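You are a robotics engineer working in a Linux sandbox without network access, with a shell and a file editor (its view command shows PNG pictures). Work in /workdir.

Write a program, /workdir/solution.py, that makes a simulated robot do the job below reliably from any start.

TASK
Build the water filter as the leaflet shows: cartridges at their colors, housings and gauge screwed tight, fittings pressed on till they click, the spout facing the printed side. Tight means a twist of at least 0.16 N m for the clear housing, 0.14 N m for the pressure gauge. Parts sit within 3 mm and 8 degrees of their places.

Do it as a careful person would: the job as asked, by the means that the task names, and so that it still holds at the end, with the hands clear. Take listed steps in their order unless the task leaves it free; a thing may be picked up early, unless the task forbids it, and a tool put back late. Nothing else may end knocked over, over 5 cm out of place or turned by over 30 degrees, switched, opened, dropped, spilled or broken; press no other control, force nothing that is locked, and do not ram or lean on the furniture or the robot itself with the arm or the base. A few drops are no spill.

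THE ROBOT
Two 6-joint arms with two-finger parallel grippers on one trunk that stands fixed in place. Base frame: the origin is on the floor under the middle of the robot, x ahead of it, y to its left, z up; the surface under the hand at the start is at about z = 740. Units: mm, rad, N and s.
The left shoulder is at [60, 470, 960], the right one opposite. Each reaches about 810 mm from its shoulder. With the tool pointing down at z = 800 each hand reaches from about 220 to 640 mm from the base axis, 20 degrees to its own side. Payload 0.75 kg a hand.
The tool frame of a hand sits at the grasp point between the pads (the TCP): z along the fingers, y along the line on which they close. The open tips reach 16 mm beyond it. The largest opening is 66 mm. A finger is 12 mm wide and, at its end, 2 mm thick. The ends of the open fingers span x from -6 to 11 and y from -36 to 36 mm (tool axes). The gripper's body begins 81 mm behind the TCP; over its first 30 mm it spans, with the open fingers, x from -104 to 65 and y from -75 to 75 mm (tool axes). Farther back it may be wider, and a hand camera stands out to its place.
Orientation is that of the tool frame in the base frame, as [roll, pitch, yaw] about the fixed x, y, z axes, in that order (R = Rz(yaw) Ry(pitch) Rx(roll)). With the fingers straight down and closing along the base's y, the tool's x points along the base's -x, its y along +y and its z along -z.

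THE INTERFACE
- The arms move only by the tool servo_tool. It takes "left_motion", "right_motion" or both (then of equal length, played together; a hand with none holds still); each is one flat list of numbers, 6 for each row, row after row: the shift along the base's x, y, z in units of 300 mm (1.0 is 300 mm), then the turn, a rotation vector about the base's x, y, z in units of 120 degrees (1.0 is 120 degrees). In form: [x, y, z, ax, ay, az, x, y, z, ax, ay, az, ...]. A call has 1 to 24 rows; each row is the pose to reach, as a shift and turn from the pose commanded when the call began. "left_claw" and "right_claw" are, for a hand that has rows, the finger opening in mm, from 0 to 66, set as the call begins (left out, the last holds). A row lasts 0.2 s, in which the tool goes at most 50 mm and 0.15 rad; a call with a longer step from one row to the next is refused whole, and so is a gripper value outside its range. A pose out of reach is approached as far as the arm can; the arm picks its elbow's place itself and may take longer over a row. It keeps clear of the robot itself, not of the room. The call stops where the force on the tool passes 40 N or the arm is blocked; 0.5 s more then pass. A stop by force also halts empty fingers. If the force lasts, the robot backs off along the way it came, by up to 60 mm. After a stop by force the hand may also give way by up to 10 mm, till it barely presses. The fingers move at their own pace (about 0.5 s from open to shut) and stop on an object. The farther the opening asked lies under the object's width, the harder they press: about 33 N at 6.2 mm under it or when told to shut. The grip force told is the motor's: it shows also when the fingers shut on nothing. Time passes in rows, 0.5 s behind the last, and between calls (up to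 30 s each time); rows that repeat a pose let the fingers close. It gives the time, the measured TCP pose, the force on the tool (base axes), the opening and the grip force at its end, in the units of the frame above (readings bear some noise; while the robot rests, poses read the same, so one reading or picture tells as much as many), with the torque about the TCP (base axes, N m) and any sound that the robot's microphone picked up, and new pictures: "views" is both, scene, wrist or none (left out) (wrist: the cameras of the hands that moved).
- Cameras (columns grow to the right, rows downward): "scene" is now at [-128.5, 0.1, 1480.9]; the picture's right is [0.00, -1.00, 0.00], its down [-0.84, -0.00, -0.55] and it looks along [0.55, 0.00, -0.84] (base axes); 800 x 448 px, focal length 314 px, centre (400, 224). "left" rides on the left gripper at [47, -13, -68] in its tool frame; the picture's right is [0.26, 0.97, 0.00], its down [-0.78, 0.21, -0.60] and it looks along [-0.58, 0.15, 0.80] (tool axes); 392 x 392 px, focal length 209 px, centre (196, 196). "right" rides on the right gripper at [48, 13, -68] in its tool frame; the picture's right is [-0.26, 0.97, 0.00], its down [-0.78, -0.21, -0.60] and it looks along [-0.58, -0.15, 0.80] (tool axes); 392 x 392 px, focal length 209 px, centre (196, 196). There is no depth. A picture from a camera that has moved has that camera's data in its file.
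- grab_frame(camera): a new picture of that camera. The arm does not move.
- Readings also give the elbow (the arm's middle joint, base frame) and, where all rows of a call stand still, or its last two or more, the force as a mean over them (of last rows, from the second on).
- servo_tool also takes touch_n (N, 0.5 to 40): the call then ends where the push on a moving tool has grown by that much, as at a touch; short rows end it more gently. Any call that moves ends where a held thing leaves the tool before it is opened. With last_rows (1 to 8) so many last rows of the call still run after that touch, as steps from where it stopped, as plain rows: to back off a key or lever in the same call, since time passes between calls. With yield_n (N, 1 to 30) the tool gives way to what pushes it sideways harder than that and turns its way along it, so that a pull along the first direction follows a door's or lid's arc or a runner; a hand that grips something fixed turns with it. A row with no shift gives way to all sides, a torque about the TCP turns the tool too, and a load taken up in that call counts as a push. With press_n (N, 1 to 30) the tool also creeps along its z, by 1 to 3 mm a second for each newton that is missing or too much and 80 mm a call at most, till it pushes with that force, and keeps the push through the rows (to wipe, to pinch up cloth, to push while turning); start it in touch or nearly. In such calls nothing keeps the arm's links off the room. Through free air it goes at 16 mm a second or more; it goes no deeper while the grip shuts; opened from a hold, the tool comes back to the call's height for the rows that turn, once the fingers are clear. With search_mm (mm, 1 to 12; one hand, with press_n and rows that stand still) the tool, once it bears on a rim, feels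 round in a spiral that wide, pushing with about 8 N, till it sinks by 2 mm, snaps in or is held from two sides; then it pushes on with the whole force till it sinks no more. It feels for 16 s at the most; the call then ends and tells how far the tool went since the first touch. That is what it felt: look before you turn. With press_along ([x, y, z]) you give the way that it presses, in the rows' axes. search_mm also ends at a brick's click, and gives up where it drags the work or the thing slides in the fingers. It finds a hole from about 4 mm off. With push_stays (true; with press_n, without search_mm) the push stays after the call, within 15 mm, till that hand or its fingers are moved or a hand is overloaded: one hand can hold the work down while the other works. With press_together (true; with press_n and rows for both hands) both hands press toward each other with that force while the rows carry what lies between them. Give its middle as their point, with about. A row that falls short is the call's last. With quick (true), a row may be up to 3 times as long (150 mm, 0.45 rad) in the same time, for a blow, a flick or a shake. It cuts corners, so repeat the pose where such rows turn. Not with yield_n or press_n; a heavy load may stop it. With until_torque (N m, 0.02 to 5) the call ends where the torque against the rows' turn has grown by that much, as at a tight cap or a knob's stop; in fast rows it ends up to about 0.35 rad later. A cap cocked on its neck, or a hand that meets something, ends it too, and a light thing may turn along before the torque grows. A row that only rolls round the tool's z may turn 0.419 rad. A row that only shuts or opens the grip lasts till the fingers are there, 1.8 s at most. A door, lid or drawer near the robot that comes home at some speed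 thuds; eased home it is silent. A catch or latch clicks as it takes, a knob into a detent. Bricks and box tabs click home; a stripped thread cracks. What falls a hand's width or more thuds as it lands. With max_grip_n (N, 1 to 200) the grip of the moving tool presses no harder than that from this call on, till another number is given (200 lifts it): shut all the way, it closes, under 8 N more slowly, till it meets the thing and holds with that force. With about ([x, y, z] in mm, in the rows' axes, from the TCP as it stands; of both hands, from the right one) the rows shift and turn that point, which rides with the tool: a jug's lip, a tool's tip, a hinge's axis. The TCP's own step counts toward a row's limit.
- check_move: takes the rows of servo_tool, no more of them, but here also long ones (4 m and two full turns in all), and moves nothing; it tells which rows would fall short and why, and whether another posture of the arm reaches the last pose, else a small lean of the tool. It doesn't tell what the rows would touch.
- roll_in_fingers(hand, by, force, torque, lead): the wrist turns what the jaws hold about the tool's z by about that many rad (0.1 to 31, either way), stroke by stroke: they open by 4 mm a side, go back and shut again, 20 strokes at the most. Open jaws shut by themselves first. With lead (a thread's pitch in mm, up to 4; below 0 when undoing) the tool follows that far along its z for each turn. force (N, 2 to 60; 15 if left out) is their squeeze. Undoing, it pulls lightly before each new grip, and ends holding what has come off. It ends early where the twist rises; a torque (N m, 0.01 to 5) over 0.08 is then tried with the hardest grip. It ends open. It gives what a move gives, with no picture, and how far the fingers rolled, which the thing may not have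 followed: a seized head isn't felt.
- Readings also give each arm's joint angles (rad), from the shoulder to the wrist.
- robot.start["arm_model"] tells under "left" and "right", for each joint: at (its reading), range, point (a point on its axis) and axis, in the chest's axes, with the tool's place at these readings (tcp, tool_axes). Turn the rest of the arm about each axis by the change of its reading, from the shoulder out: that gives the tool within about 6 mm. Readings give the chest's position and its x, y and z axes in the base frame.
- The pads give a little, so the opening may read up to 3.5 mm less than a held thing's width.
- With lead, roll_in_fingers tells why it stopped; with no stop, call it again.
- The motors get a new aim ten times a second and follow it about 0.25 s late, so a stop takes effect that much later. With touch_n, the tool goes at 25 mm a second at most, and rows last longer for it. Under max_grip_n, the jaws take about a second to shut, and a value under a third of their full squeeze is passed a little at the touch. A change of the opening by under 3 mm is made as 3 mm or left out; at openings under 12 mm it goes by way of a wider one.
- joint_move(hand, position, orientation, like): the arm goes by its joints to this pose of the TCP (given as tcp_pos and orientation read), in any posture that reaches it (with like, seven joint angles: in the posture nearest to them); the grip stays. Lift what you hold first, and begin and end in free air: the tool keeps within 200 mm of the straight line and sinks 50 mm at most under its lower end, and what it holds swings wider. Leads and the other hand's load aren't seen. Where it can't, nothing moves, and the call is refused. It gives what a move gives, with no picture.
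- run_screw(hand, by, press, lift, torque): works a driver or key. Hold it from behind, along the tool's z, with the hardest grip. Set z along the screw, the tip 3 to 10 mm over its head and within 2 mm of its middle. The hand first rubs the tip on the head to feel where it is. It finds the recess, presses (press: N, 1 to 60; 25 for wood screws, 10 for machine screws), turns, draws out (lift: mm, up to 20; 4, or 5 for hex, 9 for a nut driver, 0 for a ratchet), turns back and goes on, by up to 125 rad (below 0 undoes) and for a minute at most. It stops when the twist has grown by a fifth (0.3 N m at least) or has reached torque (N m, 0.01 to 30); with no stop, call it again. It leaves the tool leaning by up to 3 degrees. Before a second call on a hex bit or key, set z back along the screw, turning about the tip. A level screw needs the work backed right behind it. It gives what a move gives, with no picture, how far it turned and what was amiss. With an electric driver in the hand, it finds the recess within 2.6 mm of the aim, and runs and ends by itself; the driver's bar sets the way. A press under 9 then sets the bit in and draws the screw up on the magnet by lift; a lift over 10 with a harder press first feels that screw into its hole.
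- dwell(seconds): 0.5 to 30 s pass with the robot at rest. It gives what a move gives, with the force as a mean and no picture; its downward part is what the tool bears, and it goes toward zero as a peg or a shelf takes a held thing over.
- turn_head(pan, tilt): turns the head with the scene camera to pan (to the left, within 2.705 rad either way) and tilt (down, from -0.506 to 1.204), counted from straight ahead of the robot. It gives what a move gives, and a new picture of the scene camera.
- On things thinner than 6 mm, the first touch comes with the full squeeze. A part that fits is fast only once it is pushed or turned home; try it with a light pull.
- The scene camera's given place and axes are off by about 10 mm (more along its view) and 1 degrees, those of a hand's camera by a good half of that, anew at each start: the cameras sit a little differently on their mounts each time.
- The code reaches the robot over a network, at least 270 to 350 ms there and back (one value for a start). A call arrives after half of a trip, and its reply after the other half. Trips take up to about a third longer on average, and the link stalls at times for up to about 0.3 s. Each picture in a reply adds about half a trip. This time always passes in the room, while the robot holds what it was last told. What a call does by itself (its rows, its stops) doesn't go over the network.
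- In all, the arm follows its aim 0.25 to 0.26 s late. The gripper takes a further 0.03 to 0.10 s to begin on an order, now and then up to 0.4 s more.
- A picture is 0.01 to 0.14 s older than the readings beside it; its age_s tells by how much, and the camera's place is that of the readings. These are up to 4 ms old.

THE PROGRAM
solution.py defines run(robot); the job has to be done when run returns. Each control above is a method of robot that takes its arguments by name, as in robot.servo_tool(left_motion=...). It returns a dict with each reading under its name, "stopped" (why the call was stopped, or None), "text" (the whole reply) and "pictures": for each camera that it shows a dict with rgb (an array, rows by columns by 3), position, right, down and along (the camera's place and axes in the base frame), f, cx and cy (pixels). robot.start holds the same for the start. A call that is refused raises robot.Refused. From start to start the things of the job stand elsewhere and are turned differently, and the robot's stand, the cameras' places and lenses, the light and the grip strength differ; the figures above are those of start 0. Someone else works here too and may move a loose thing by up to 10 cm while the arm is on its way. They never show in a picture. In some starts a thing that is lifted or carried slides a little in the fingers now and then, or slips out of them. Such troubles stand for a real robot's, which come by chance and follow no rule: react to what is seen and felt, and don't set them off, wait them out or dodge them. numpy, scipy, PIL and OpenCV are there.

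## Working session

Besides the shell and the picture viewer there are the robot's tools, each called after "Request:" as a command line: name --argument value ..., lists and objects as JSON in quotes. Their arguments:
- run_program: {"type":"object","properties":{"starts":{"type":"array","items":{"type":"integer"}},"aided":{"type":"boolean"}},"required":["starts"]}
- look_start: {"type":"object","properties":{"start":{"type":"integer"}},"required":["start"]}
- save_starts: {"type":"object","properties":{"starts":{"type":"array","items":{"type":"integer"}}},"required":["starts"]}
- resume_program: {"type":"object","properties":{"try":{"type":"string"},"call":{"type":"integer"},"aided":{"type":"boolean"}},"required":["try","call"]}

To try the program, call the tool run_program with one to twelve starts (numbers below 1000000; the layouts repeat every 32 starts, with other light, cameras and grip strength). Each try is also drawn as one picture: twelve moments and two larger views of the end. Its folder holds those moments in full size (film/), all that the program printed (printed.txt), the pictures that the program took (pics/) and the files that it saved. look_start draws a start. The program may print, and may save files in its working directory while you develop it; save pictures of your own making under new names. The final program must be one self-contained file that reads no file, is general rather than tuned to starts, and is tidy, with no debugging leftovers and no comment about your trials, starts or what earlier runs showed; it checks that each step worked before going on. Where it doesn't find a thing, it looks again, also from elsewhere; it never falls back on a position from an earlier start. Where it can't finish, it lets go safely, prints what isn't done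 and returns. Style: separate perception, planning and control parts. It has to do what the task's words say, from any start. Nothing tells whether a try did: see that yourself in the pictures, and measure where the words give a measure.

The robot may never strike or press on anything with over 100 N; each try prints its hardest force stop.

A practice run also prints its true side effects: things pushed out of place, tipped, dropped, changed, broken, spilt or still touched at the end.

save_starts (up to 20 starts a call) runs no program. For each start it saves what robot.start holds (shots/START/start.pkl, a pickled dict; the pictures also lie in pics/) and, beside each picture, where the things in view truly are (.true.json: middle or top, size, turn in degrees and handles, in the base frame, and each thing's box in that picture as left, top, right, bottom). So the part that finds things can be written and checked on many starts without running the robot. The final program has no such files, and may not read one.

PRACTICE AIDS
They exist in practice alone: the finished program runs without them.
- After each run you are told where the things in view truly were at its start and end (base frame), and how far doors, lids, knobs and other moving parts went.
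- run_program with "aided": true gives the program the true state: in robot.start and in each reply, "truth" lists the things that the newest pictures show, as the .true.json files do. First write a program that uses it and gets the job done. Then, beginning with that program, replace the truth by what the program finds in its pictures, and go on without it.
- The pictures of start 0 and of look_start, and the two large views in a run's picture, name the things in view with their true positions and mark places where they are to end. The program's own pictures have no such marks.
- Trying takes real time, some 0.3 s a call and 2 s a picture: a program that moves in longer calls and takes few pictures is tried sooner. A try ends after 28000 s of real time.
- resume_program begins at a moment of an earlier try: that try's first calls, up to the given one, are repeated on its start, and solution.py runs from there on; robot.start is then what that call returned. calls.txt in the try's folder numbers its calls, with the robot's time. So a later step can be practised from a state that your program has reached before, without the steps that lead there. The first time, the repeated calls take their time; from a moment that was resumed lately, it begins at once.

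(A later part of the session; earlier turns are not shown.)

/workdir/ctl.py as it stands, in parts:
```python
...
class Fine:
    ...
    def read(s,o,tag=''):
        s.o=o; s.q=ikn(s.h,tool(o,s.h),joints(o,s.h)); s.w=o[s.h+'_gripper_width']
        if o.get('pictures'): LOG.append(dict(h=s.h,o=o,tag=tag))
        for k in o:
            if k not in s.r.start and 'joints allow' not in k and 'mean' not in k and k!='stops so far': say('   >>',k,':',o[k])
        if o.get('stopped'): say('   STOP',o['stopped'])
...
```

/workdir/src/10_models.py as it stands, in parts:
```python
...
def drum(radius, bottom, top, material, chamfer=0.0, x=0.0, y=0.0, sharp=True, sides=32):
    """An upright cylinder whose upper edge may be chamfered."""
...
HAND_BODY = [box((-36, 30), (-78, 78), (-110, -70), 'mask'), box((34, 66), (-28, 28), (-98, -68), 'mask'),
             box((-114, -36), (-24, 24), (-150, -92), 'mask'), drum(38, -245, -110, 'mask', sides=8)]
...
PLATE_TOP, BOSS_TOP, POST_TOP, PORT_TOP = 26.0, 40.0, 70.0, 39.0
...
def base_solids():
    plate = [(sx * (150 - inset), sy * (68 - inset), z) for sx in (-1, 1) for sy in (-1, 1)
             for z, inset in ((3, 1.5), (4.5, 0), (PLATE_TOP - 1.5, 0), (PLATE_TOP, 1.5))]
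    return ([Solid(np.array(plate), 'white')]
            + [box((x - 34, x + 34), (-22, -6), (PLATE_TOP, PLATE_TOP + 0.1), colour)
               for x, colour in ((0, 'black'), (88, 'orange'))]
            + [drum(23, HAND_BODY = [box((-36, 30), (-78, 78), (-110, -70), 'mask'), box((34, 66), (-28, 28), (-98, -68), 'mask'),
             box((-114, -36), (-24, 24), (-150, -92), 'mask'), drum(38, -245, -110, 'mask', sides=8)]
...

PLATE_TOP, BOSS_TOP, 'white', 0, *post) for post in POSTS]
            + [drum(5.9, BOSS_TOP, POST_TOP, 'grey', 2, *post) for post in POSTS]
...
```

```bash
cd /workdir && python3 - <<'E'
s=open('src/10_models.py').read()
i=s.index("drum(23, HAND_BODY")
j=s.index("PLATE_TOP, BOSS_TOP, 'white'")
s=s[:i]+"drum(23, "+s[j:]
open('src/10_models.py','w').write(s)
E
tail -12 src/10_models.py; cat src/20_view.py src/22_calibration.py src/24_world.py
```

```text
PORTS = [(x, -44.0) for x in (-124.0, -62.0, 0.0, 62.0, 124.0)]


def base_solids():
    plate = [(sx * (150 - inset), sy * (68 - inset), z) for sx in (-1, 1) for sy in (-1, 1)
             for z, inset in ((3, 1.5), (4.5, 0), (PLATE_TOP - 1.5, 0), (PLATE_TOP, 1.5))]
    return ([Solid(np.array(plate), 'white')]
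            + [box((x - 34, x + 34), (-22, -6), (PLATE_TOP, PLATE_TOP + 0.1), colour)
               for x, colour in ((0, 'black'), (88, 'orange'))]
            + [drum(23, PLATE_TOP, BOSS_TOP, 'white', 0, *post) for post in POSTS]
            + [drum(5.9, BOSS_TOP, POST_TOP, 'grey', 2, *post) for post in POSTS]
            + [drum(4.9, PLATE_TOP, PORT_TOP, 'brass' if k == 1 else 'grey', 1.5, *port) for k, port in enumerate(PORTS)])


# ====================================================================================== perception

# Each material's colour next to that of the table: mean and deviation of (log brightness, red - blue, green excess).
MATERIALS = {
    'wood': ((-0.05, 0.0, 0.0), (0.25, 0.07, 0.025)),
    'white': ((0.70, -0.44, 0.01), (0.22, 0.08, 0.03)),
    'grey': ((0.20, -0.52, 0.0), (0.28, 0.08, 0.03)),
    'black': ((-0.72, -0.34, 0.0), (0.30, 0.12, 0.04)),
    'blue': ((-0.05, -1.35, -0.04), (0.25, 0.25, 0.06)),
    'red': ((-0.35, 0.55, -0.40), (0.35, 0.18, 0.09)),
    'green': ((-0.25, -0.73, 0.48), (0.33, 0.17, 0.11)),
    'orange': ((0.10, 0.65, 0.05), (0.30, 0.22, 0.05)),
    'brass': ((-0.15, 0.50, 0.22), (0.40, 0.25, 0.08)),
    'steel': ((0.30, -0.32, 0.02), (0.35, 0.12, 0.03)),
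    'clear': ((0.20, -0.36, 0.01), (0.20, 0.09, 0.03)),
}
COLOUR_AXES = np.array([[1 / 3, 1, -0.5], [1 / 3, 0, 1], [1 / 3, -1, -0.5]], np.float32)
EDGE_WEIGHTS = np.array([0.7, 0.8, 0.9], np.float32)
NEAR_PLANE = 10.0


def colour_of(rgb):
    return np.log(np.asarray(rgb, np.float32) + 12) @ COLOUR_AXES


@dataclass
class Fit:
    """A pose found from an outline, its covariance (own axes), and how much of the outline was really there."""
    pose: np.ndarray
    covariance: np.ndarray
    share: float
    points: int


class View:
    """One picture with its camera's pose. `screens` are (solid, pose) pairs that ride with the camera."""

    def __init__(self, picture, camera, screens=()):
        self.image = cv2.GaussianBlur(np.asarray(picture['rgb'], np.float32), (0, 0), 0.6)
        self.size = np.array(self.image.shape[1::-1])
        self.focal, self.centre = picture['f'], np.array([picture['cx'], picture['cy']]) - 0.5
        self.camera, self.screens = camera, list(screens)
        self.wood = None
        self.cover = np.ones(self.image.shape[:2], np.float32)
        self._likeness = {}

    def local(self, T):
        return inverse(self.camera) @ T

    def project(self, local_points):
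        return local_points[..., :2] / np.maximum(local_points[..., 2:], 1e-6) * self.focal + self.centre

    def pixel(self, points):
        return self.project(carry(inverse(self.camera), points))

    def rays(self, pixels):
        return np.concatenate([(pixels - self.centre) / self.focal, np.ones(pixels.shape[:-1] + (1,))], -1)

    def on_plane(self, pixels, z):
        rays = self.rays(np.asarray(pixels, float)) @ self.camera[:3, :3].T
        return self.camera[:3, 3] + rays * ((z - self.camera[2, 3]) / np.minimum(rays[..., 2:], -1e-3))

    def contains(self, pixels, border=0):
        return ((pixels >= border) & (pixels <= self.size - 1 - border)).all(-1)

    def contour(self, solid, local_pose):
        """The corners of a solid's silhouette in order: in the camera's frame and in pixels."""
        points = carry(local_pose, solid.vertices)
        front = points[:, 2] >= NEAR_PLANE
        if not front.any():
            return None
        if not front.all():
            a, b = points[front][:, None], points[~front][None]
            cuts = a + (b - a) * (a[..., 2:] - NEAR_PLANE) / (a[..., 2:] - b[..., 2:])
            points = np.vstack([points[front], cuts.reshape(-1, 3)])
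        pixels = self.project(points)
        order = cv2.convexHull(pixels.astype(np.float32), returnPoints=False)[:, 0]
        return points[order], pixels[order]

    # ---- regions: which pixels look like a material, and where a shape matches them

    def paint(self, canvas, solid, local_pose, value, shrink=1, corner=(0, 0)):
        contour = self.contour(solid, local_pose)
        if contour is not None:
            pixels = (contour[1] + 0.5) / shrink - 0.5 - corner
            cv2.fillConvexPoly(canvas, (pixels.clip(-3e4, 3e4) * 16).round().astype(np.int32), value, shift=4)

    def mask(self, pieces, margin=0):
        canvas = np.zeros(self.cover.shape, np.uint8)
        for solid, T in pieces:
            self.paint(canvas, solid, self.local(T), 1)
        return cv2.dilate(canvas, np.ones((2 * margin + 1,) * 2, np.uint8)) > 0

    def ignore(self, mask):
        self.cover[mask] = 0
        self._likeness = {key: value for key, value in self._likeness.items() if key[1] is None}

    @cached_property
    def colours(self):
        return colour_of(self.image)

    def density(self, material):
        mean, deviation = np.array(MATERIALS[material], np.float32)
        distance = (((self.colours - self.wood - mean) / deviation) ** 2).sum(-1)
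        return (1 + distance / 12) ** -7.5

    def likeness(self, material, shrink=None):
        """How surely each pixel shows the material; when shrunk, ignored pixels count as nothing."""
        key = material, shrink
        if key not in self._likeness:
            if key == ('any', None):
                self._likeness[key] = np.ones_like(self.cover)
            elif shrink is None:
                own = self.density(material)
                self._likeness[key] = own / (own + (material != 'wood') * self.density('wood') + 0.02)
            else:
                self._likeness[key] = cv2.resize(self.likeness(material) * self.cover, None, fx=1 / shrink,
                                                 fy=1 / shrink, interpolation=cv2.INTER_AREA)
        return self._likeness[key]

    def match(self, solids, T, reach):
        """Slides the shape by up to `reach` pixels; gives the best score (1 is perfect) and the pixel shift."""
        local = self.local(T)
        corners = carry(local, np.vstack([solid.vertices for solid in solids]))
        pixels = self.project(corners).clip(-60, self.size + 60)
        extent = np.ptp(pixels, axis=0)
        if corners[:, 2].min() < NEAR_PLANE or extent.min() < 1:
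            return -1.0, np.zeros(2)
        shrink = 2 ** int(np.clip(np.log2(np.sqrt(extent.prod()) / 28), 0, 3))
        corner = np.floor(pixels.min(0) / shrink).astype(int) - 4
        width, height = (extent / shrink).astype(int) + 10
        materials = sorted({solid.material for solid in solids})
        labels = np.zeros((2 * height, 2 * width), np.uint8)
        centres = carry(T, np.array([solid.vertices.mean(0) for solid in solids]))
        for k in np.lexsort((-length(centres - self.camera[:3, 3]), np.round(centres[:, 2] / 3))):
            self.paint(labels, solids[k], local, materials.index(solids[k].material) + 1, shrink / 2, 2 * corner)
        steps = int(reach / shrink) + 1
        window = (int(width + 2 * steps), int(height + 2 * steps))
        shift = np.array([[1, 0, steps - corner[0]], [0, 1, steps - corner[1]]], float)

        def correlate(image, template):
            small = cv2.resize(4 * template.astype(np.float32), (width, height), interpolation=cv2.INTER_AREA)
            return cv2.matchTemplate(cv2.warpAffine(image, shift, window, flags=cv2.INTER_NEAREST), small, cv2.TM_CCORR)

        scores, whole = 0.0, np.zeros(labels.shape)
        for k, material in enumerate(materials, 1):
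            inside = (labels == k).astype(np.uint8)
            if material != 'mask' and inside.any():
                around = cv2.dilate(inside, np.ones((11, 11), np.uint8)) * (labels == 0)
                weight = np.sqrt(inside.sum())
                scores += correlate(self.likeness(material, shrink),
                                    inside / weight - around * weight / max(around.sum(), 5 * weight))
                whole += inside / weight
        if not whole.any():
            return -1.0, np.zeros(2)
        scores /= 0.2 * whole.sum() + 0.8 * np.maximum(correlate(self.likeness('any', shrink), whole), 0.4 * whole.sum())
        _, best, _, place = cv2.minMaxLoc(scores)
        return best, (np.array(place) - steps) * shrink

    def slide(self, kind, rest, spot, reach):
        """Best match of a thing resting near `spot`: its score and its spot."""
        score, shift = self.match(kind.solids, spot @ kind.rests[rest], reach)
        middle = carry(spot @ kind.rests[rest], (0, 0, kind.height / 2))
        return score, pose(*(self.on_plane(self.pixel(middle) + shift, middle[2]) - middle)) @ spot

    def search(self, kind, centre, radius, rests=None, yaws=None, keep=6):
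        """The best places for a thing on the table within `radius` of `centre`: (score, rest, spot)."""
        gap = 0.17 * length(self.camera[:3, 3] - (*centre, TABLE_Z))
        steps = np.arange(-round(radius / gap), round(radius / gap) + 1) * gap
        points = np.array([(centre[0] + dx, centre[1] + dy, TABLE_Z) for dx, dy in product(steps, steps)
                           if np.hypot(dx, dy) <= radius + gap / 2])
        evidence = cv2.dilate(sum(cv2.blur(self.likeness(material, 1), (3, 3)) for material in
                                  {solid.material for solid in kind.solids} - {'mask'}), np.ones((65, 65), np.uint8))
        found = []
        for point, pixel in zip(points, self.pixel(points)):
            if self.contains(pixel, -25) and evidence[tuple(pixel.clip(0, self.size - 1).astype(int)[::-1])] > 0.4:
                reach = self.focal * min(radius, 0.6 * gap) / length(self.camera[:3, 3] - point)
                for rest in range(len(kind.rests)) if rests is None else rests:
                    for yaw in kind.yaws(kind.rests[rest]) if yaws is None else yaws:
                        found.append((*self.slide(kind, rest, on_table(*point[:2], yaw), reach), rest))
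        found.sort(key=lambda item: -item[0])
        best = []
        for _, spot, rest in found:
            crowd = sum(length(spot[:2, 3] - other[:2, 3]) < 20 for _, _, other in best)
            if crowd < 4 and len(best) < 4 * keep and length(spot[:2, 3] - centre) < radius + 15:
                score, spot = self.slide(kind, rest, spot, 3)
                best.append((score, rest, spot))
        return sorted(best, key=lambda item: -item[0])

    # ---- edges: the exact pose of a shape from its outline

    def first_hits(self, pieces, pixels):
        """For each pixel the index of the nearest of the pieces (solid, local pose), or -1."""
        rays = self.rays(pixels)
        depth, index = np.full(len(rays), np.inf), np.full(len(rays), -1)
        for k, (solid, T) in enumerate(pieces):
            points = carry(T, solid.vertices)
            flat = points[:, :2] / np.maximum(points[:, 2:], 1e-3)
            near = np.flatnonzero(((rays[:, :2] >= flat.min(0)) & (rays[:, :2] <= flat.max(0))).all(1))
            if len(near):
                normals = solid.planes[:, :3] @ T[:3, :3].T
                slope = rays[near] @ normals.T + 1e-12
                crossing = (normals @ T[:3, 3] - solid.planes[:, 3]) / slope
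                entry = np.where(slope < 0, crossing, 0).max(1)
                hit = (entry < np.where(slope > 0, crossing, np.inf).min(1)) & (entry < depth[near])
                depth[near[hit]], index[near[hit]] = entry[hit], k
        return index

    def outline(self, solids, T, others):
        """Visible outline points: in the thing's frame, in pixels, their normals and the colour step across them."""
        local = self.local(T)
        pieces = [(solid, local) for solid in solids if solid.material != 'clear']
        samples = [(np.zeros(0, int), np.zeros((0, 3)), np.zeros((0, 2)), np.zeros((0, 2)))]
        for k, (solid, _) in enumerate(pieces):
            contour = self.contour(solid, local) if solid.sharp else None
            if contour is None:
                continue
            corners, pixels = contour
            sides = np.roll(pixels, -1, 0) - pixels
            lengths = length(sides) + 1e-9
            ends = np.cumsum(lengths)
            along = np.arange(1.2, ends[-1], 2.5)
            i = np.searchsorted(ends, along)
            share = (1 - (ends[i] - along) / lengths[i])[:, None]
            a, b = corners[i], np.roll(corners, -1, 0)[i]
            points = ((1 - share) * a / a[:, 2:] + share * b / b[:, 2:]) / ((1 - share) / a[:, 2:] + share / b[:, 2:])
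            sample = (np.full(len(i), k), points, pixels[i] + share * sides[i], sides[i, ::-1] * (1, -1) / lengths[i, None])
            samples.append([column[self.contains(sample[2], 4)] for column in sample])
        owner, points, pixels, normals = map(np.concatenate, zip(*samples))
        pieces += [(solid, self.local(place)) for solid, place in others if solid.material != 'clear']
        hits = self.first_hits(pieces, np.vstack([pixels + normals * step for step in (-2, -0.7, 0.7, 3)])).reshape(4, -1)
        names = np.array([solid.material for solid, _ in pieces] + ['white' if solids[0].material == 'wood' else 'wood'])
        colours = np.array([MATERIALS.get(name, MATERIALS['wood'])[0] for name in names]) * EDGE_WEIGHTS
        step = colours[hits[2]] - colours[hits[1]]
        good = ((hits[1] == owner) & (length(step) > 0.15) & (names[hits[2]] == names[hits[3]])
                & (names[hits] != 'mask').all(0))
        return carry(inverse(local), points[good]), pixels[good], normals[good], step[good]

    def edge_offsets(self, pixels, normals, steps, reach):
        """How far along each normal the expected colour step really lies, and how clear it is."""
        offsets = np.arange(-reach - 2, reach + 2.01, 0.5)
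        grid = pixels[:, None] + normals[:, None] * offsets[:, None]
        grids = [(grid + side * (normals[:, ::-1] * (-1, 1))[:, None]).astype(np.float32) for side in (-1, 0, 1)]
        rgb = sum(cv2.remap(self.image, g[..., 0], g[..., 1], cv2.INTER_LINEAR, borderMode=cv2.BORDER_REPLICATE)
                  for g in grids) / 3
        colours = colour_of(rgb) * EDGE_WEIGHTS
        change, offsets = colours[:, 4:] - colours[:, :-4], offsets[2:-2]
        size = length(steps)[:, None]
        wanted = np.einsum('nsc,nc->ns', change, steps / size)
        clarity = (wanted - 0.5 * np.sqrt(np.maximum((change ** 2).sum(2) - wanted ** 2, 0))) / size
        peak = (wanted[:, 1:-1] >= wanted[:, 2:]) & (wanted[:, 1:-1] > wanted[:, :-2])
        merit = peak * clarity[:, 1:-1].clip(0, 0.5) * np.exp(-0.8 * (offsets[1:-1] / reach) ** 2)
        rows, best = np.arange(len(pixels)), merit.argmax(1) + 1
        around = rgb[rows[:, None], best[:, None] + np.arange(-1, 6)]
        rise = np.diff(np.einsum('nsc,nc->ns', around, around[:, -1] - around[:, 0])).clip(0) ** 2 + 1e-6
        return (offsets[best] + rise @ np.arange(-1.25, 1.3, 0.5) / rise.sum(1),
                ((clarity[rows, best] * (merit[rows, best - 1] > 0) - 0.06) / 0.2).clip(0, 1))

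    def fit(self, solids, expected, covariance, others=(), start=None, reaches=(8, 5, 3, 2.5), tries=1, enough=0.88):
        """Fits the outline of the solids, given the expected pose and its covariance in the thing's own axes.

        While too little of the outline is met, it starts anew from a jittered pose.
        """
        best, dice = None, np.random.default_rng(0)
        start = expected if start is None else start
        jitter = np.linalg.inv(np.linalg.inv(covariance) + np.linalg.inv(spread(6, 4)))
        for attempt in range(tries):
            offset = dice.multivariate_normal(np.zeros(6), jitter) * (attempt > 0)
            fit = self.converge(solids, expected, covariance, others, start @ twist(offset), reaches)
            if best is None or fit.share > best.share:
                best = fit
            if best.share >= enough:
                break
        return best

    def converge(self, solids, expected, covariance, others, T, reaches):
        prior = np.linalg.inv(covariance)
        for reach in reaches:
            points, pixels, normals, steps = self.outline(solids, T, others)
            if len(points) < 6:
                return Fit(expected, covariance, 0.0, 0)
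            offsets, clarity = self.edge_offsets(pixels, normals, steps, reach)
            local = self.local(T)
            seen = carry(local, points)
            pull = (self.focal / seen[:, 2:] * np.c_[normals, -(normals * seen[:, :2]).sum(1) / seen[:, 2]]) @ local[:3, :3]
            J, error, move = np.c_[pull, np.cross(points, pull)], between(expected, T), np.zeros(6)
            for scale in np.geomspace(reach, max(reach / 5, 0.6), 6):
                weights = clarity / (1 + ((offsets - J @ move) / scale) ** 2) ** 2 / max(scale, 1) ** 2
                information = J.T @ (J * weights[:, None]) + prior
                move = np.linalg.solve(information, J.T @ (weights * offsets) - prior @ error)
            T = T @ twist(move)
        good = (np.abs(offsets - J @ move) < 1) & (clarity > 0.2)
        return Fit(T, np.linalg.inv(information), good.mean(), int(good.sum()))


def tool_reading(reading, hand):
    return frame(Rotation.from_euler('xyz', reading[hand + '_orientation']).as_matrix(), reading[hand + '_tcp_pos'])


def joint_reading(reading, hand):
    """Joint angles, taken from the tool pose because that is given more finely than they are."""
    given = np.delete(reading[hand + '_joint angles'], 2) * JOINT_SIGN[hand]
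    fine = solve_arm(inverse(SHOULDER[hand]) @ tool_reading(reading, hand))
    return fine if np.abs(fine - given).max() < 0.02 else given


def camera_reading(picture):
    return frame(np.array([picture['right'], picture['down'], picture['along']]).T, picture['position'])


class Calibration:
    """Kalman filter over the errors of arms and cameras, and over the pose of the filter base that reveals them.

    Per arm: offsets of six joints, of the camera on its mount and of the shoulder.
    """
    ARM = np.r_[np.array([0.7, 0.5, 0.5, 2.5, 2.5, 2.5]) * DEG, 4, 4, 7, np.full(3, 0.7 * DEG),
                7, 5, 1.5, 0.3 * DEG, 0.3 * DEG, 1e-5]
    PRIOR = np.r_[ARM, ARM, 8, 8, 20, np.full(3, 0.9 * DEG), 60, 60, 0.2]
    FIRST = {'left': 0, 'right': 18}
    SCENE, BASE = slice(36, 42), slice(42, 45)

    def __init__(self, start):
        self.mounts = {hand: inverse(tool_reading(start, hand)) @ camera_reading(start['pictures'][hand]) for hand in HANDS}
        self.state = np.zeros(len(self.PRIOR))
        self.forget()

    def forget(self):
        self.covariance = np.diag(self.PRIOR ** 2)

    def loosen_base(self, shift, turn, spot=None):
        """The base may have moved by about that much (mm, degrees), maybe to a known spot."""
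        if spot is not None:
            self.state[self.BASE] = *spot[:2, 3], heading(spot)
        self.covariance[self.BASE, self.BASE] += np.diag([shift, shift, turn * DEG]) ** 2

    def _six(self, hand, group):
        return self.state[self.FIRST[hand] + 6 * group:][:6]

    def shoulder(self, hand):
        return SHOULDER[hand] @ twist(self._six(hand, 2))

    def tool(self, hand, q):
        """Where the tool truly is when the joints read q."""
        return self.shoulder(hand) @ forward(q + self._six(hand, 0))

    def joints(self, hand, T):
        """What the joints read when the tool truly is at T."""
        return solve_arm(inverse(self.shoulder(hand)) @ T) - self._six(hand, 0)

    def mount(self, hand):
        return self.mounts[hand] @ twist(self._six(hand, 1))

    def camera(self, hand, q):
        return self.tool(hand, q) @ self.mount(hand)

    def scene_camera(self, picture):
        return camera_reading(picture) @ twist(self.state[self.SCENE])

    @property
    def base(self):
        return on_table(*self.state[self.BASE])

    def sensitivity(self, predict):
        """How the pose that `predict` gives changes with each number of the state."""
        state, first, columns = self.state, predict(), []
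        for step in np.diag(self.PRIOR * 1e-3):
            self.state = state + step
            columns.append(between(first, predict()) / step.sum())
        self.state = state
        return np.array(columns).T

    def observe(self, view, solids, predict, noise, least_share, **options):
        """Fits solids whose pose before the camera `predict` gives, and learns from the fit if it is a good one."""
        A = self.sensitivity(predict)
        expected, doubt = view.camera @ predict(), A @ self.covariance @ A.T + noise
        fit = view.fit(solids, expected, doubt, **options)
        surprise = between(expected, fit.pose)
        if fit.share < least_share or fit.points < 40 or surprise @ np.linalg.solve(doubt, surprise) > 60:
            return None
        gain = self.covariance @ A.T @ np.linalg.inv(doubt)
        self.state = self.state + gain @ surprise
        self.covariance = self.covariance - gain @ (doubt - fit.covariance) @ gain.T
        return fit


UNCONFIRMED = 25.0


class World:
    """What is known of the table and the things on it."""

    def __init__(self, start):
        self.calibration = Calibration(start)
        self.table = Thing(TABLE)
        self.leaflet = Thing(LEAFLET)
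        self.parts = [Thing(kind) for kind in PARTS]
        self.wood = {}

    @property
    def base(self):
        return Thing(BASE, self.calibration.base)

    def pieces(self, without=()):
        things = [self.base, self.leaflet, *self.parts]
        return [piece for thing in things if thing.pose is not None and thing not in without and thing.kind not in without
                for piece in thing.pieces]

    def lies_on_table(self, points, margin):
        return (np.abs(carry(inverse(self.table.pose), points)[..., :2]) < TABLE.vertices.max(0)[:2] - margin).all(-1)

    def view(self, reading, camera):
        """The picture of a reading, with the camera's true pose and the table's colour in it."""
        picture = reading['pictures'][camera]
        if camera in HANDS:
            q = joint_reading(reading, camera)
            tool = self.calibration.tool(camera, q)
            view = View(picture, self.calibration.camera(camera, q),
                        [(solid, tool) for solid in finger_solids(reading[camera + '_gripper_width'])])
        else:
            view = View(picture, self.calibration.scene_camera(picture))
        view.screens.append((PLATFORM, np.eye(4)))
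        view.ignore(view.mask(view.screens, 2))
        top = self.table.pieces if self.table.pose is not None else [(box((350, 700), (-450, 450), (-1, 0), 'wood'), on_table(0, 0))]
        bare = view.mask(top) & ~view.mask(view.screens + self.pieces(), 4)
        if bare.sum() > 4000 or camera not in self.wood:
            self.wood[camera] = np.median(view.colours[bare if bare.any() else view.cover > 0], 0)
        view.wood = self.wood[camera]
        return view

    def find_furniture(self, view):
        """Finds the leaflet and the table in an overview."""
        flat = spread((40, 40, 0.1), (0.01, 0.01, 5))
        found = view.search(LEAFLET, (730, 50), 300, yaws=np.arange(-40, 41, 4) * DEG)
        self.leaflet.pose = view.fit(LEAFLET.solids, found[0][2], flat).pose
        _, spot = max((view.slide(TABLE, 0, on_table(610, 0, yaw), 50) for yaw in np.arange(-20, 21, 2) * DEG),
                      key=lambda item: item[0])
        self.table.pose = view.fit(TABLE.solids, spot, flat, self.leaflet.pieces + view.screens,
                                   reaches=(24, 16, 10, 5, 3)).pose

    def discover(self, view, things, centre, radius):
        """Looks for things whose places are not known, among the pixels that nothing else explains."""
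        view.ignore(view.mask(self.pieces(), 1))
        found = {}
        for least, thing in product((0.62, 0.45, 0.3), things):
            kind = thing.kind
            if thing.pose is not None:
                continue
            if kind not in found:
                found[kind] = view.search(kind, centre, radius)
            ranked = [(*view.slide(kind, rest, spot, 1), rest) for _, rest, spot in found[kind][:8]
                      if self.lies_on_table(spot[:3, 3], 5)]
            score, spot, rest = max(ranked, key=lambda item: item[0], default=(0, None, 0))
            thing.score = score
            if score > least:
                thing.pose, thing.rest, thing.doubt = spot @ kind.rests[rest], rest, UNCONFIRMED
                view.ignore(view.mask(thing.pieces, 1))
                del found[kind]

    def exposure(self, view, thing):
        """The share of the thing that the view should show."""
        points = carry(thing.pose, thing.kind.vertices[::7] * 0.9 + 0.1 * thing.kind.vertices.mean(0))
        pieces = [(solid, view.local(T)) for solid, T in thing.pieces + view.screens + self.pieces([thing])]
        pixels = view.pixel(points)
        return np.mean(view.contains(pixels, 3) & (view.first_hits(pieces, pixels) < len(thing.pieces)))

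    def refine(self, view, thing, radius):
        """Finds the thing near where it is believed to be and measures it by its outline. Gives the fit or None."""
        kind, others = thing.kind, self.pieces([thing])
        cover = view.cover.copy()
        view.ignore(view.mask([piece for piece in others if self.in_front(view, piece, thing)], 1))
        if thing.doubt >= UNCONFIRMED or radius > UNCONFIRMED:
            found = view.search(kind, thing.spot[:2, 3], radius)[:4]
        else:
            score, spot = view.slide(kind, thing.rest, thing.spot, 4)
            found = [(score, thing.rest, spot)]
        view.cover = cover
        view.ignore(cover == 0)
        fits = []
        for score, rest, spot in found:
            if score > max(0.25, found[0][0] - 0.12):
                resting = kind.rests[rest]
                turns = len(kind.yaws(resting)) > 1
                fit = view.fit([solid.moved(resting) for solid in kind.solids], spot,
                               spread((5, 5, 0.3), (0.3, 0.3, 12 if turns else 0.01)), others + view.screens, tries=2)
                fits.append((fit.share + score, fit, rest))
        _, fit, rest = max(fits, key=lambda item: item[0], default=(0, None, 0))
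        if fit is None or fit.share < 0.55 or fit.points < 12:
            return None
        thing.pose, thing.rest = on_table(*fit.pose[:2, 3], heading(fit.pose)) @ kind.rests[rest], rest
        thing.doubt = length(view.camera[:3, 3] - fit.pose[:3, 3]) / 150
        return fit

    @staticmethod
    def in_front(view, piece, thing):
        """Whether a piece is clearly something else than the thing, however that may lie."""
        return length(carry(piece[1], piece[0].vertices.mean(0))[:2] - thing.spot[:2, 3]) > 10
```

```bash
cd /workdir && cat src/30_space.py src/32_planner.py
```

```text
# ======================================================================================== planning

BODY_POINTS = surface_points(HAND_BODY, 20)
ROBOT_BULK = [(box((-300, 190), (-700, 700), (765, 838), 'mask'), np.eye(4))] + [
    (drum(105, -130, 60, 'mask'), SHOULDER[hand]) for hand in HANDS]


@cache
def finger_points(opening):
    tips, roots = finger_solids(opening)[:2], finger_solids(opening)[2:]
    return np.vstack([tips[0].vertices[:4], tips[1].vertices[:4], surface_points(tips, 8), surface_points(roots, 16)])


class Relief:
    """Height map of everything that the hands must keep off."""
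    CELL, CORNER, SHAPE = 2.0, np.array([-100.0, -950.0]), (650, 950)

    def __init__(self, pieces):
        self.heights = np.zeros(self.SHAPE, np.float32)
        self._grown = {}
        for solid, T in [*pieces, *ROBOT_BULK]:
            cells = self.cells(carry(T, solid.vertices))
            low = cells.min(0)
            inside = np.zeros(cells.max(0) - low + 1, np.uint8)
            cv2.fillConvexPoly(inside, cv2.convexHull((cells - low)[:, ::-1].astype(np.int32)), 1)
            cells = np.argwhere(inside) + low
            planes = solid.planes @ inverse(T)
            roofs = planes[planes[:, 2] > 0.25]
            tops = (-(roofs[:, 3] + (cells * self.CELL + self.CORNER) @ roofs[:, :2].T) / roofs[:, 2]).min(1)
            np.maximum.at(self.heights, tuple(cells.T), tops)

    def cells(self, points):
        return np.rint((points[..., :2] - self.CORNER) / self.CELL).astype(np.int32).clip(0, np.subtract(self.SHAPE, 1))

    def grown(self, margin):
        if margin not in self._grown:
            disc = cv2.getStructuringElement(cv2.MORPH_ELLIPSE, (2 * int(margin / self.CELL) + 1,) * 2)
            self._grown[margin] = cv2.dilate(self.heights, disc) + min(margin, 25)
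        return self._grown[margin]

    def clear(self, points, margin, floor=0.0):
        """Whether all points (last but one axis) keep the margin from things, and `floor` from the table."""
        cells = self.cells(points)
        return (points[..., 2] > np.maximum(self.grown(margin)[cells[..., 0], cells[..., 1]], TABLE_Z + floor)).all(-1)

    def room(self, T, opening):
        """For each tool pose: 0 if the hand would touch, 1 if it just fits, up to 3 if it has plenty of room."""
        grades = np.zeros(len(T), int)
        for first in range(0, len(T), 500):
            batch = T[first:first + 500].astype(np.float32)
            fingers, body = carry(batch, finger_points(round(opening))), carry(batch, BODY_POINTS)
            fits = self.clear(fingers, 2.5, 1.2) & self.clear(body, 8, 6)
            grades[first:first + 500] = fits * (1 + self.clear(fingers, 8) * 1 + self.clear(body, 22, 14))
        return grades


def posture_cost(q):
    """How poorly the arm works in these postures; infinite beyond its limits and near its singular ones."""
    elbow, wrist = q[..., 2], q[..., 4]
    usable = ((q > JOINT_LOW + 0.1) & (q < JOINT_HIGH - 0.1)).all(-1) & (elbow > 0.48) & (elbow < 2.75) & (wrist > 0.35)
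    cost = (3 * (0.95 - elbow).clip(0) ** 2 + 2 * (0.7 - wrist).clip(0) ** 2 + (wrist - 1.7).clip(0)
            + 0.2 * q[..., 3] ** 2 + 0.02 * q[..., 5] ** 2)
    return np.where(usable, cost, np.inf)


def lean(T):
    """The angle between the fingers and straight down."""
    return np.arccos((-T[..., 2, 2]).clip(-1, 1))


@dataclass(eq=False)
class Grasp:
    """A way to hold a part: the tool's pose in the part's frame, and whether it serves to put the part in place."""
    tool: np.ndarray
    width: float
    opening: float
    force: float
    final: bool


def pinches(kind, site, width, tilts, final=(-20, 45), floor=None, force=200.0, spare=8.0):
    """Grasps that close along the y axis of `site` and tilt about it. `floor` is a surface under the fingertips."""
    grasps = []
    for tilt in tilts:
        reach = 5.4 * np.cos(tilt * DEG) + 4.9 * abs(np.sin(tilt * DEG))
        rise = 0 if floor is None else max(0, floor + 1.8 + reach - site[2, 3])
        tool = site @ pose(z=rise) @ rot_y(np.pi - tilt * DEG) @ pose(*-PAD)
        points = np.c_[carry(inverse(tool), kind.skin), np.ones(len(kind.skin))]
        if all((points @ solid.planes.T).max(1).min() > 5 for solid in HAND_BODY):
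            grasps.append(Grasp(tool, width, min(width + 2 * spare, MAX_OPENING), force,
                                final is not None and final[0] <= tilt <= final[1]))
    return grasps


@cache
def grasps_of(kind):
    upright, any_tilt, sides = range(-30, 61, 10), range(-130, 131, 10), (0, np.pi)
    if kind is SEAL:
        return pinches(kind, pose(z=5), 30, upright, floor=0, force=5)
    if kind is CAP:
        return pinches(kind, pose(z=13), 22, upright, floor=9)
    if kind is HOUSING:
        return pinches(kind, pose(z=119), 57.6, any_tilt, (-5, 25))
    if kind is BASE:
        return [grasp for post in POSTS for turn in np.arange(0, 360, 15) * DEG
                for grasp in pinches(kind, pose(*post, 35) @ rot_z(turn), 46, range(0, 51, 10), floor=PLATE_TOP + 1.5)]
    if kind is ELBOW:
        return [grasp for side in sides for grasp in
                pinches(kind, pose(z=20.7) @ rot_z(side), 21.2, upright)
                + pinches(kind, pose(z=14.8) @ rot_z(side + 9 * DEG) @ rot_x(np.pi / 2), 29.7, range(0, 360, 15), None)
                + pinches(kind, pose(z=14.8) @ rot_z(side - 9 * DEG) @ rot_x(np.pi / 2), 29.7, range(0, 360, 15), None)
                + [grasp for roll in (-9 * DEG, 9 * DEG) for grasp in
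                   pinches(kind, rot_z(roll) @ pose(8.6, 0, 20.7) @ rot_z(side + np.pi / 2), 38.4, any_tilt, None)]]
    if kind is SPOUT:
        return [grasp for side in sides for grasp in
                pinches(kind, pose(z=92) @ rot_z(side), 8, range(-20, 41, 10), (-10, 30), spare=12)
                + [grasp for turn in (-20 * DEG, 0, 20 * DEG) for grasp in
                   pinches(kind, pose(z=14) @ rot_z(side + np.pi / 2 + turn), 34, any_tilt, None, spare=11)]]
    height = {GAUGE: 26, RED_CAP: 12, KNOB: 14}.get(kind, 72)
    return pinches(kind, pose(z=height), 2 * kind.radius, upright if len(kind.rests) == 1 else any_tilt)


@dataclass
class Move:
    """One pick and place: the part's poses (among those alike) at both ends."""
    hand: str
    grasp: Grasp
    source: np.ndarray
    target: np.ndarray
    rest: int
    cost: float

    @property
    def final(self):
        return self.rest is None


class Planner:
    """Chooses hands, grasps, resting spots and ways."""
    REGRASP_COST = 2.5

    def __init__(self, world):
        self.world, self.calibration = world, world.calibration

    def relief(self, *without):
        return Relief(self.world.pieces(without))

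    def pose_costs(self, hand, T, opening, relief, rise=25.0, lean_weight=1.0):
        """The cost of working with the tool at each pose, which is entered from `rise` above."""
        flat = T.reshape(-1, 4, 4)
        costs = np.where(lean(flat) < 95 * DEG, lean_weight * (lean(flat) / 0.8) ** 2 + (flat[:, 2, 1] / 0.4) ** 2, np.inf)
        for height in (0, rise):
            alive = np.flatnonzero(np.isfinite(costs))
            costs[alive] += posture_cost(self.calibration.joints(hand, raised(flat[alive], height))) / 2
        alive = np.flatnonzero(np.isfinite(costs))
        costs[alive] += np.array([np.inf, 1.2, 0.5, 0])[relief.room(flat[alive], opening)]
        return costs.reshape(T.shape[:-2])

    def grasp_costs(self, kind, poses, relief, **options):
        """Costs for part poses of any shape, with two more axes: hand and grasp."""
        return np.stack([np.stack([self.pose_costs(hand, poses @ grasp.tool, grasp.opening, relief, **options)
                                   for grasp in grasps_of(kind)], -1) for hand in HANDS], -2)

    def free_spots(self, kind, rest, relief, keep_off):
        """Spots on the table with room for a part at any turn, and the cost of their crowding."""
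        size = length(carry(kind.rests[rest], kind.vertices)[:, :2]).max()
        grid = np.array([(x, y, TABLE_Z + 1) for x in range(250, 680, 15) for y in range(-600, 601, 15)], float)
        gaps = cv2.distanceTransform((relief.heights == 0).astype(np.uint8), cv2.DIST_L2, 5) * relief.CELL
        gaps = gaps[tuple(relief.cells(grid).T)] - size
        good = self.world.lies_on_table(grid, size + 30) & (gaps > 22)
        if keep_off is not None:
            good &= base_gaps(keep_off, grid).min(0) > size + 25
        spots = []
        for k in sorted(np.flatnonzero(good), key=lambda k: -gaps[k]):
            if all(length(grid[k] - grid[other]) > 0.25 * abs(grid[k, 1]) + 35 for other in spots):
                spots.append(k)
        return on_table(*grid[spots, :2].T), (1 - gaps[spots] / 70).clip(0)

    def transfer(self, thing, place, postures, keep_off=None):
        """The first move of the cheapest way to get a part to its place, by way of the table where that is better.

        With `keep_off` (poses of the base) the part is to be put down out of their way instead.
        """
        kind, grasps, relief = thing.kind, grasps_of(thing.kind), self.relief(thing)
        sources = kind.alike(thing.pose)
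        picks = self.grasp_costs(kind, sources, relief)
        for h, hand in enumerate(HANDS):
            q = self.calibration.joints(hand, sources[:, None] @ np.array([grasp.tool for grasp in grasps]))
            picks[:, h] += 0.05 * np.nan_to_num(np.abs(q - postures[hand])[..., 3:].sum(-1))
        seats = kind.alike(place.pose(self.calibration.base if keep_off is None else keep_off[-1], place.release))
        inserts = self.grasp_costs(kind, seats, relief if keep_off is None else Relief([]), lean_weight=4.0,
                                   rise=place.entry - place.release + 20)
        inserts[..., [not grasp.final for grasp in grasps]] = np.inf
        options = [(inserts, seats, None)] * (keep_off is None)
        onward, tables = inserts.min(0), {}
        for rest in range(len(kind.rests)):
            if (picks + onward).min() < self.REGRASP_COST and keep_off is None:
                break
            spots, crowding = self.free_spots(kind, rest, relief, keep_off)
            turns = rot_z(np.linspace(0, 2 * np.pi, 1 if rest == 0 and kind.round else 18, endpoint=False))
            states = kind.alike(spots[:, None] @ turns @ kind.rests[rest], 24 if rest == 0 else 2)
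            tables[rest] = states, self.grasp_costs(kind, states, relief) + crowding.reshape(-1, 1, 1, 1, 1)
            for table_rest, (states, costs) in [*tables.items()][:1] * (rest == 0) + [(rest, tables[rest])]:
                if len(states):
                    worth = (costs + onward).min((2, 3, 4), keepdims=True).clip(0, 40)
                    puts = (costs + worth + self.REGRASP_COST).reshape(-1, *onward.shape)
                    options.append((puts, states.reshape(-1, 4, 4), table_rest))
                    onward = np.minimum(onward, puts.min(0))
            if (picks + onward).min() < 14:
                break
        best = None
        for ends, targets, rest in options:
            totals = picks.min(0) + ends.min(0)
            h, g = np.unravel_index(totals.argmin(), totals.shape)
            if totals[h, g] < (np.inf if best is None else best.cost):
                best = Move(HANDS[h], grasps[g], sources[picks[:, h, g].argmin()], targets[ends[:, h, g].argmin()], rest,
                            totals[h, g])
        return best

    def best_pose(self, poses, opening, relief, hands=HANDS, **options):
        """The hand and the tool pose that suit best, or None."""
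        costs = np.array([self.pose_costs(hand, poses, opening, relief, **options) for hand in hands])
        h, k = np.unravel_index(costs.argmin(), costs.shape)
        return (hands[h], poses[k]) if np.isfinite(costs[h, k]) else None

    # ---- ways

    def lifted(self, hand, q, height, radius):
        """Postures from q straight up by `height`, drawn in where the arm would get too stretched, then to `radius`."""
        T, shoulder = self.calibration.tool(hand, q), self.calibration.shoulder(hand)[:3, 3]
        wrist = T[:3, 3] - HAND_LENGTH * T[:3, 2] - shoulder
        rises = np.r_[np.arange(12, min(height, 40), 12), np.arange(45, height, 30), height]
        radii = np.minimum(length(wrist[:2]), np.sqrt(max(597, length(wrist)) ** 2 - (wrist[2] + rises) ** 2))
        rises, radii = np.r_[rises, height], np.r_[radii, min(radii[-1], radius)]
        shifts = np.outer(radii / length(wrist[:2]) - 1, wrist[:2])
        return np.vstack([q, self.calibration.joints(hand, pose(*shifts.T, rises) @ T)])

    def route(self, hand, start, goal, relief, opening, load=None):
        """Postures that lead from start to goal over all things; `load` are points of a held part (tool frame)."""
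        points = np.vstack([finger_points(round(opening)), BODY_POINTS] + ([] if load is None else [load]))
        lowest = [carry(self.calibration.tool(hand, q), points)[:, 2].min() for q in (start, goal)]
        for margin, radius, cruise in product((25, 12), (600, 430, 300), TABLE_Z + np.arange(30, 280, 30)):
            up, down = (self.lifted(hand, q, max(cruise - z, 0), radius) for q, z in zip((start, goal), lowest))
            across = np.linspace(up[-1], down[-1], 30)
            if not ((across > JOINT_LOW) & (across < JOINT_HIGH)).all() or np.vstack([up, down])[:, 4].min() < 0.25:
                continue
            ends = np.vstack([np.linspace(way[-2], way[-1], 8) for way in (up, down)])
            if (relief.clear(carry(self.calibration.tool(hand, across), points), margin, margin).all()
                    and relief.clear(carry(self.calibration.tool(hand, ends), points), margin / 2).all()):
                way = np.vstack([up, up[-1:], down[-1:], down[::-1]])
                return way[np.r_[True, length(np.diff(way, axis=0)) > 1e-4]][1:]
        return None

    def lookout(self, hand, work, thing, relief):
        """A posture near the working pose from which the hand's camera sees the thing well."""
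        best, mount = (0.0, None), self.calibration.mount(hand)
        points = carry(thing.pose, thing.kind.skin)
        for back, rise in product((55, 90, 130), (0, 25, 50, 90)):
            T = raised(work @ pose(z=-back), rise)
            q = self.calibration.joints(hand, T)
            seen = carry(inverse(T @ mount), points)
            above = carry(T, finger_points(MAX_OPENING))[:, 2].min() > points[:, 2].max() + 12
            if above and np.isfinite(posture_cost(q)) and relief.room(T[None], MAX_OPENING)[0] > 1:
                score = np.mean((np.abs(seen[:, :2]) < 0.85 * seen[:, 2:]).all(1)) + 1 - (back + rise) / 600
                best = max(best, (score, q), key=lambda item: item[0])
        return best[1]

    def viewpoints(self, hand, point, relief, distances=(260, 420), count=1200):
        """Safe postures, high over the table, from which the hand's camera looks at a point."""
        dice, mount = np.random.default_rng(1), self.calibration.mount(hand)
        offset = point - SHOULDER[hand][:3, 3]
        T = (rot_z(np.arctan2(offset[1], offset[0]) + dice.uniform(-1, 1, count))
             @ rot_y(np.pi - dice.uniform(0, 0.9, count)) @ rot_z(dice.uniform(-2.8, 2.8, count)))
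        sight = carry(T @ mount, (0, 0.22, 1)) - (T @ mount)[:, :3, 3]
        T = pose(*(point - sight * dice.uniform(*distances, (count, 1)) - (T @ mount)[:, :3, 3]).T) @ T
        q = self.calibration.joints(hand, T)
        points = carry(T, np.vstack([finger_points(MAX_OPENING), BODY_POINTS])[::3])
        return q[(posture_cost(q) < 1.5) & (sight[:, 2] < -0.65) & relief.clear(points, 40, 165)]

    def calibration_postures(self, hand, relief, count):
        """Views of the base that together tell most about the arm's errors."""
        candidates = self.viewpoints(hand, carry(self.calibration.base, (0, 0, PLATE_TOP)), relief)[:120]
        weights = [self.calibration.sensitivity(lambda: self.calibration.camera(hand, q)) / np.repeat((0.5, 0.003), 3)[:, None]
                   for q in candidates]
        covariance, chosen = np.diag(Calibration.PRIOR ** 2), []
        for _ in range(min(count, len(candidates))):
            k = np.argmax([np.linalg.det(np.eye(6) + A @ covariance @ A.T) for A in weights])
            A = weights[k]
            covariance = covariance - covariance @ A.T @ np.linalg.solve(np.eye(6) + A @ covariance @ A.T, A @ covariance)
            chosen.append(candidates[k])
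        return sorted(chosen, key=lambda q: q[5])

    # ---- where the base should stand

    def base_costs(self, bases, places):
        """How hard the open steps would be with the base at each of these poses."""
        total = np.zeros(len(bases))
        for place in places:
            at = carry(bases, (*place.xy, 0))
            sources = [thing.pose[:2, 3] for thing in self.world.parts if thing.kind is place.kind and thing.pose is not None]
            upright = {HOUSING: 520, SPOUT: 535}.get(place.kind, 545)
            limit = upright + {HOUSING: 42, GAUGE: 25, SPOUT: 90}.get(place.kind, 130)
            costs = []
            for hand in HANDS:
                shoulder = SHOULDER[hand][:2, 3]
                reach = length(at[:, :2] - shoulder)
                relay = np.mean([np.clip((length(source - shoulder) - 580) / 60, 0, 2.5) for source in sources] or [0])
                costs.append(((reach - upright + 15).clip(0) / 60) ** 2 + relay * (1 if len(place.kind.rests) == 1 else 0.4)
                             + (reach > limit) * (15 + (reach - limit) / 10))
            total += np.min(costs, 0) + ((290 - at[:, 0]).clip(0) / 20) ** 2
            total += ((110 - np.abs(carry(inverse(self.world.leaflet.pose), at)[:, 0])).clip(0) / 40) ** 2
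        return total

    def base_shift(self, places):
        """A better place to drag the base to: (poses on the way, parts that are in the way), best first."""
        base, shifts = self.calibration.base, np.arange(-260, 261, 20.0)
        steps = np.array(list(product(shifts, shifts, np.arange(-90, 91, 10) * DEG)))
        pivot = carry(base, (*POSTS[1], 0))

        def dragged(step):
            return pose(*pivot) @ pose(step[..., 0], step[..., 1]) @ rot_z(step[..., 2]) @ pose(*-pivot) @ base

        gains = self.base_costs(base[None], places) - self.base_costs(dragged(steps), places) - (
            2.5 + length(steps[:, :2]) / 100 + 1.5 * np.abs(steps[:, 2]))
        corners = carry(dragged(steps), [(x, y, 0) for x in (-150, 150) for y in (-68, 68)])
        gains[~(self.world.lies_on_table(corners, 12) & (corners[..., 0] > 215)).all(1)] = 0
        things = [thing for thing in self.world.parts if thing.pose is not None and not any(
            place.part is thing for place in places)] + [self.world.leaflet]
        skins = [carry(thing.pose, thing.kind.skin) for thing in things]
        skins = [skin[skin[:, 2] < skin[:, 2].min() + 80][:, :3] for skin in skins]
        skins = [skin[np.unique(np.round(skin[:, :2] / 10), axis=0, return_index=True)[1]] for skin in skins]
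        firsts = np.cumsum([0] + [len(skin) for skin in skins[:-1]])
        points = np.vstack(skins)
        needed = np.minimum(base_gaps(base[None], points)[0] - 3, 18)
        ranked = []
        for k in np.argsort(-gains)[:2500]:
            if gains[k] <= max([0] + sorted(item[0] for item in ranked)[-30:-29]):
                break
            way = dragged(steps[k] * np.linspace(0, 1, 9)[:, None])
            hit = np.add.reduceat((base_gaps(way, points) < needed).any(0), firsts) > 0
            blockers = [thing for thing, flag in zip(things, hit) if flag]
            if not hit[-1] and gains[k] > 3 * len(blockers):
                ranked.append((gains[k] - 3 * len(blockers), way, blockers))
        return [item[1:] for item in sorted(ranked, key=lambda item: -item[0])[:30]]

    def base_grasp(self, way, without=()):
        """The hand and grasp to drag the base along these poses, or None."""
        grasps = grasps_of(BASE)
        tools = np.array([grasp.tool for grasp in grasps])
        off_centre = np.abs(carry(tools, PAD)[:, 0]) > 40
        here, around = self.relief(*without), self.relief(BASE, *without)
        costs = np.array([self.pose_costs(hand, way[0] @ tools, MAX_OPENING, here) + 6 * off_centre for hand in HANDS])
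        for h, hand in enumerate(HANDS):
            alive = np.flatnonzero(np.isfinite(costs[h]))
            poses = way[::2, None] @ tools[alive]
            costs[h, alive] += self.pose_costs(hand, poses, MAX_OPENING, around).mean(0)
            costs[h, alive[(np.abs(np.diff(self.calibration.joints(hand, poses), axis=0)) > 1).any((0, 2))]] = np.inf
        h, g = np.unravel_index(costs.argmin(), costs.shape)
        return (HANDS[h], grasps[g]) if np.isfinite(costs[h, g]) else None


def base_gaps(bases, points):
    """Distances of points from the base plate, for each of its poses."""
    beyond = np.abs(carry(inverse(bases), points)[..., :2]) - (150, 68)
    return length(beyond.clip(0)) + beyond.max(-1).clip(None, 0)
```

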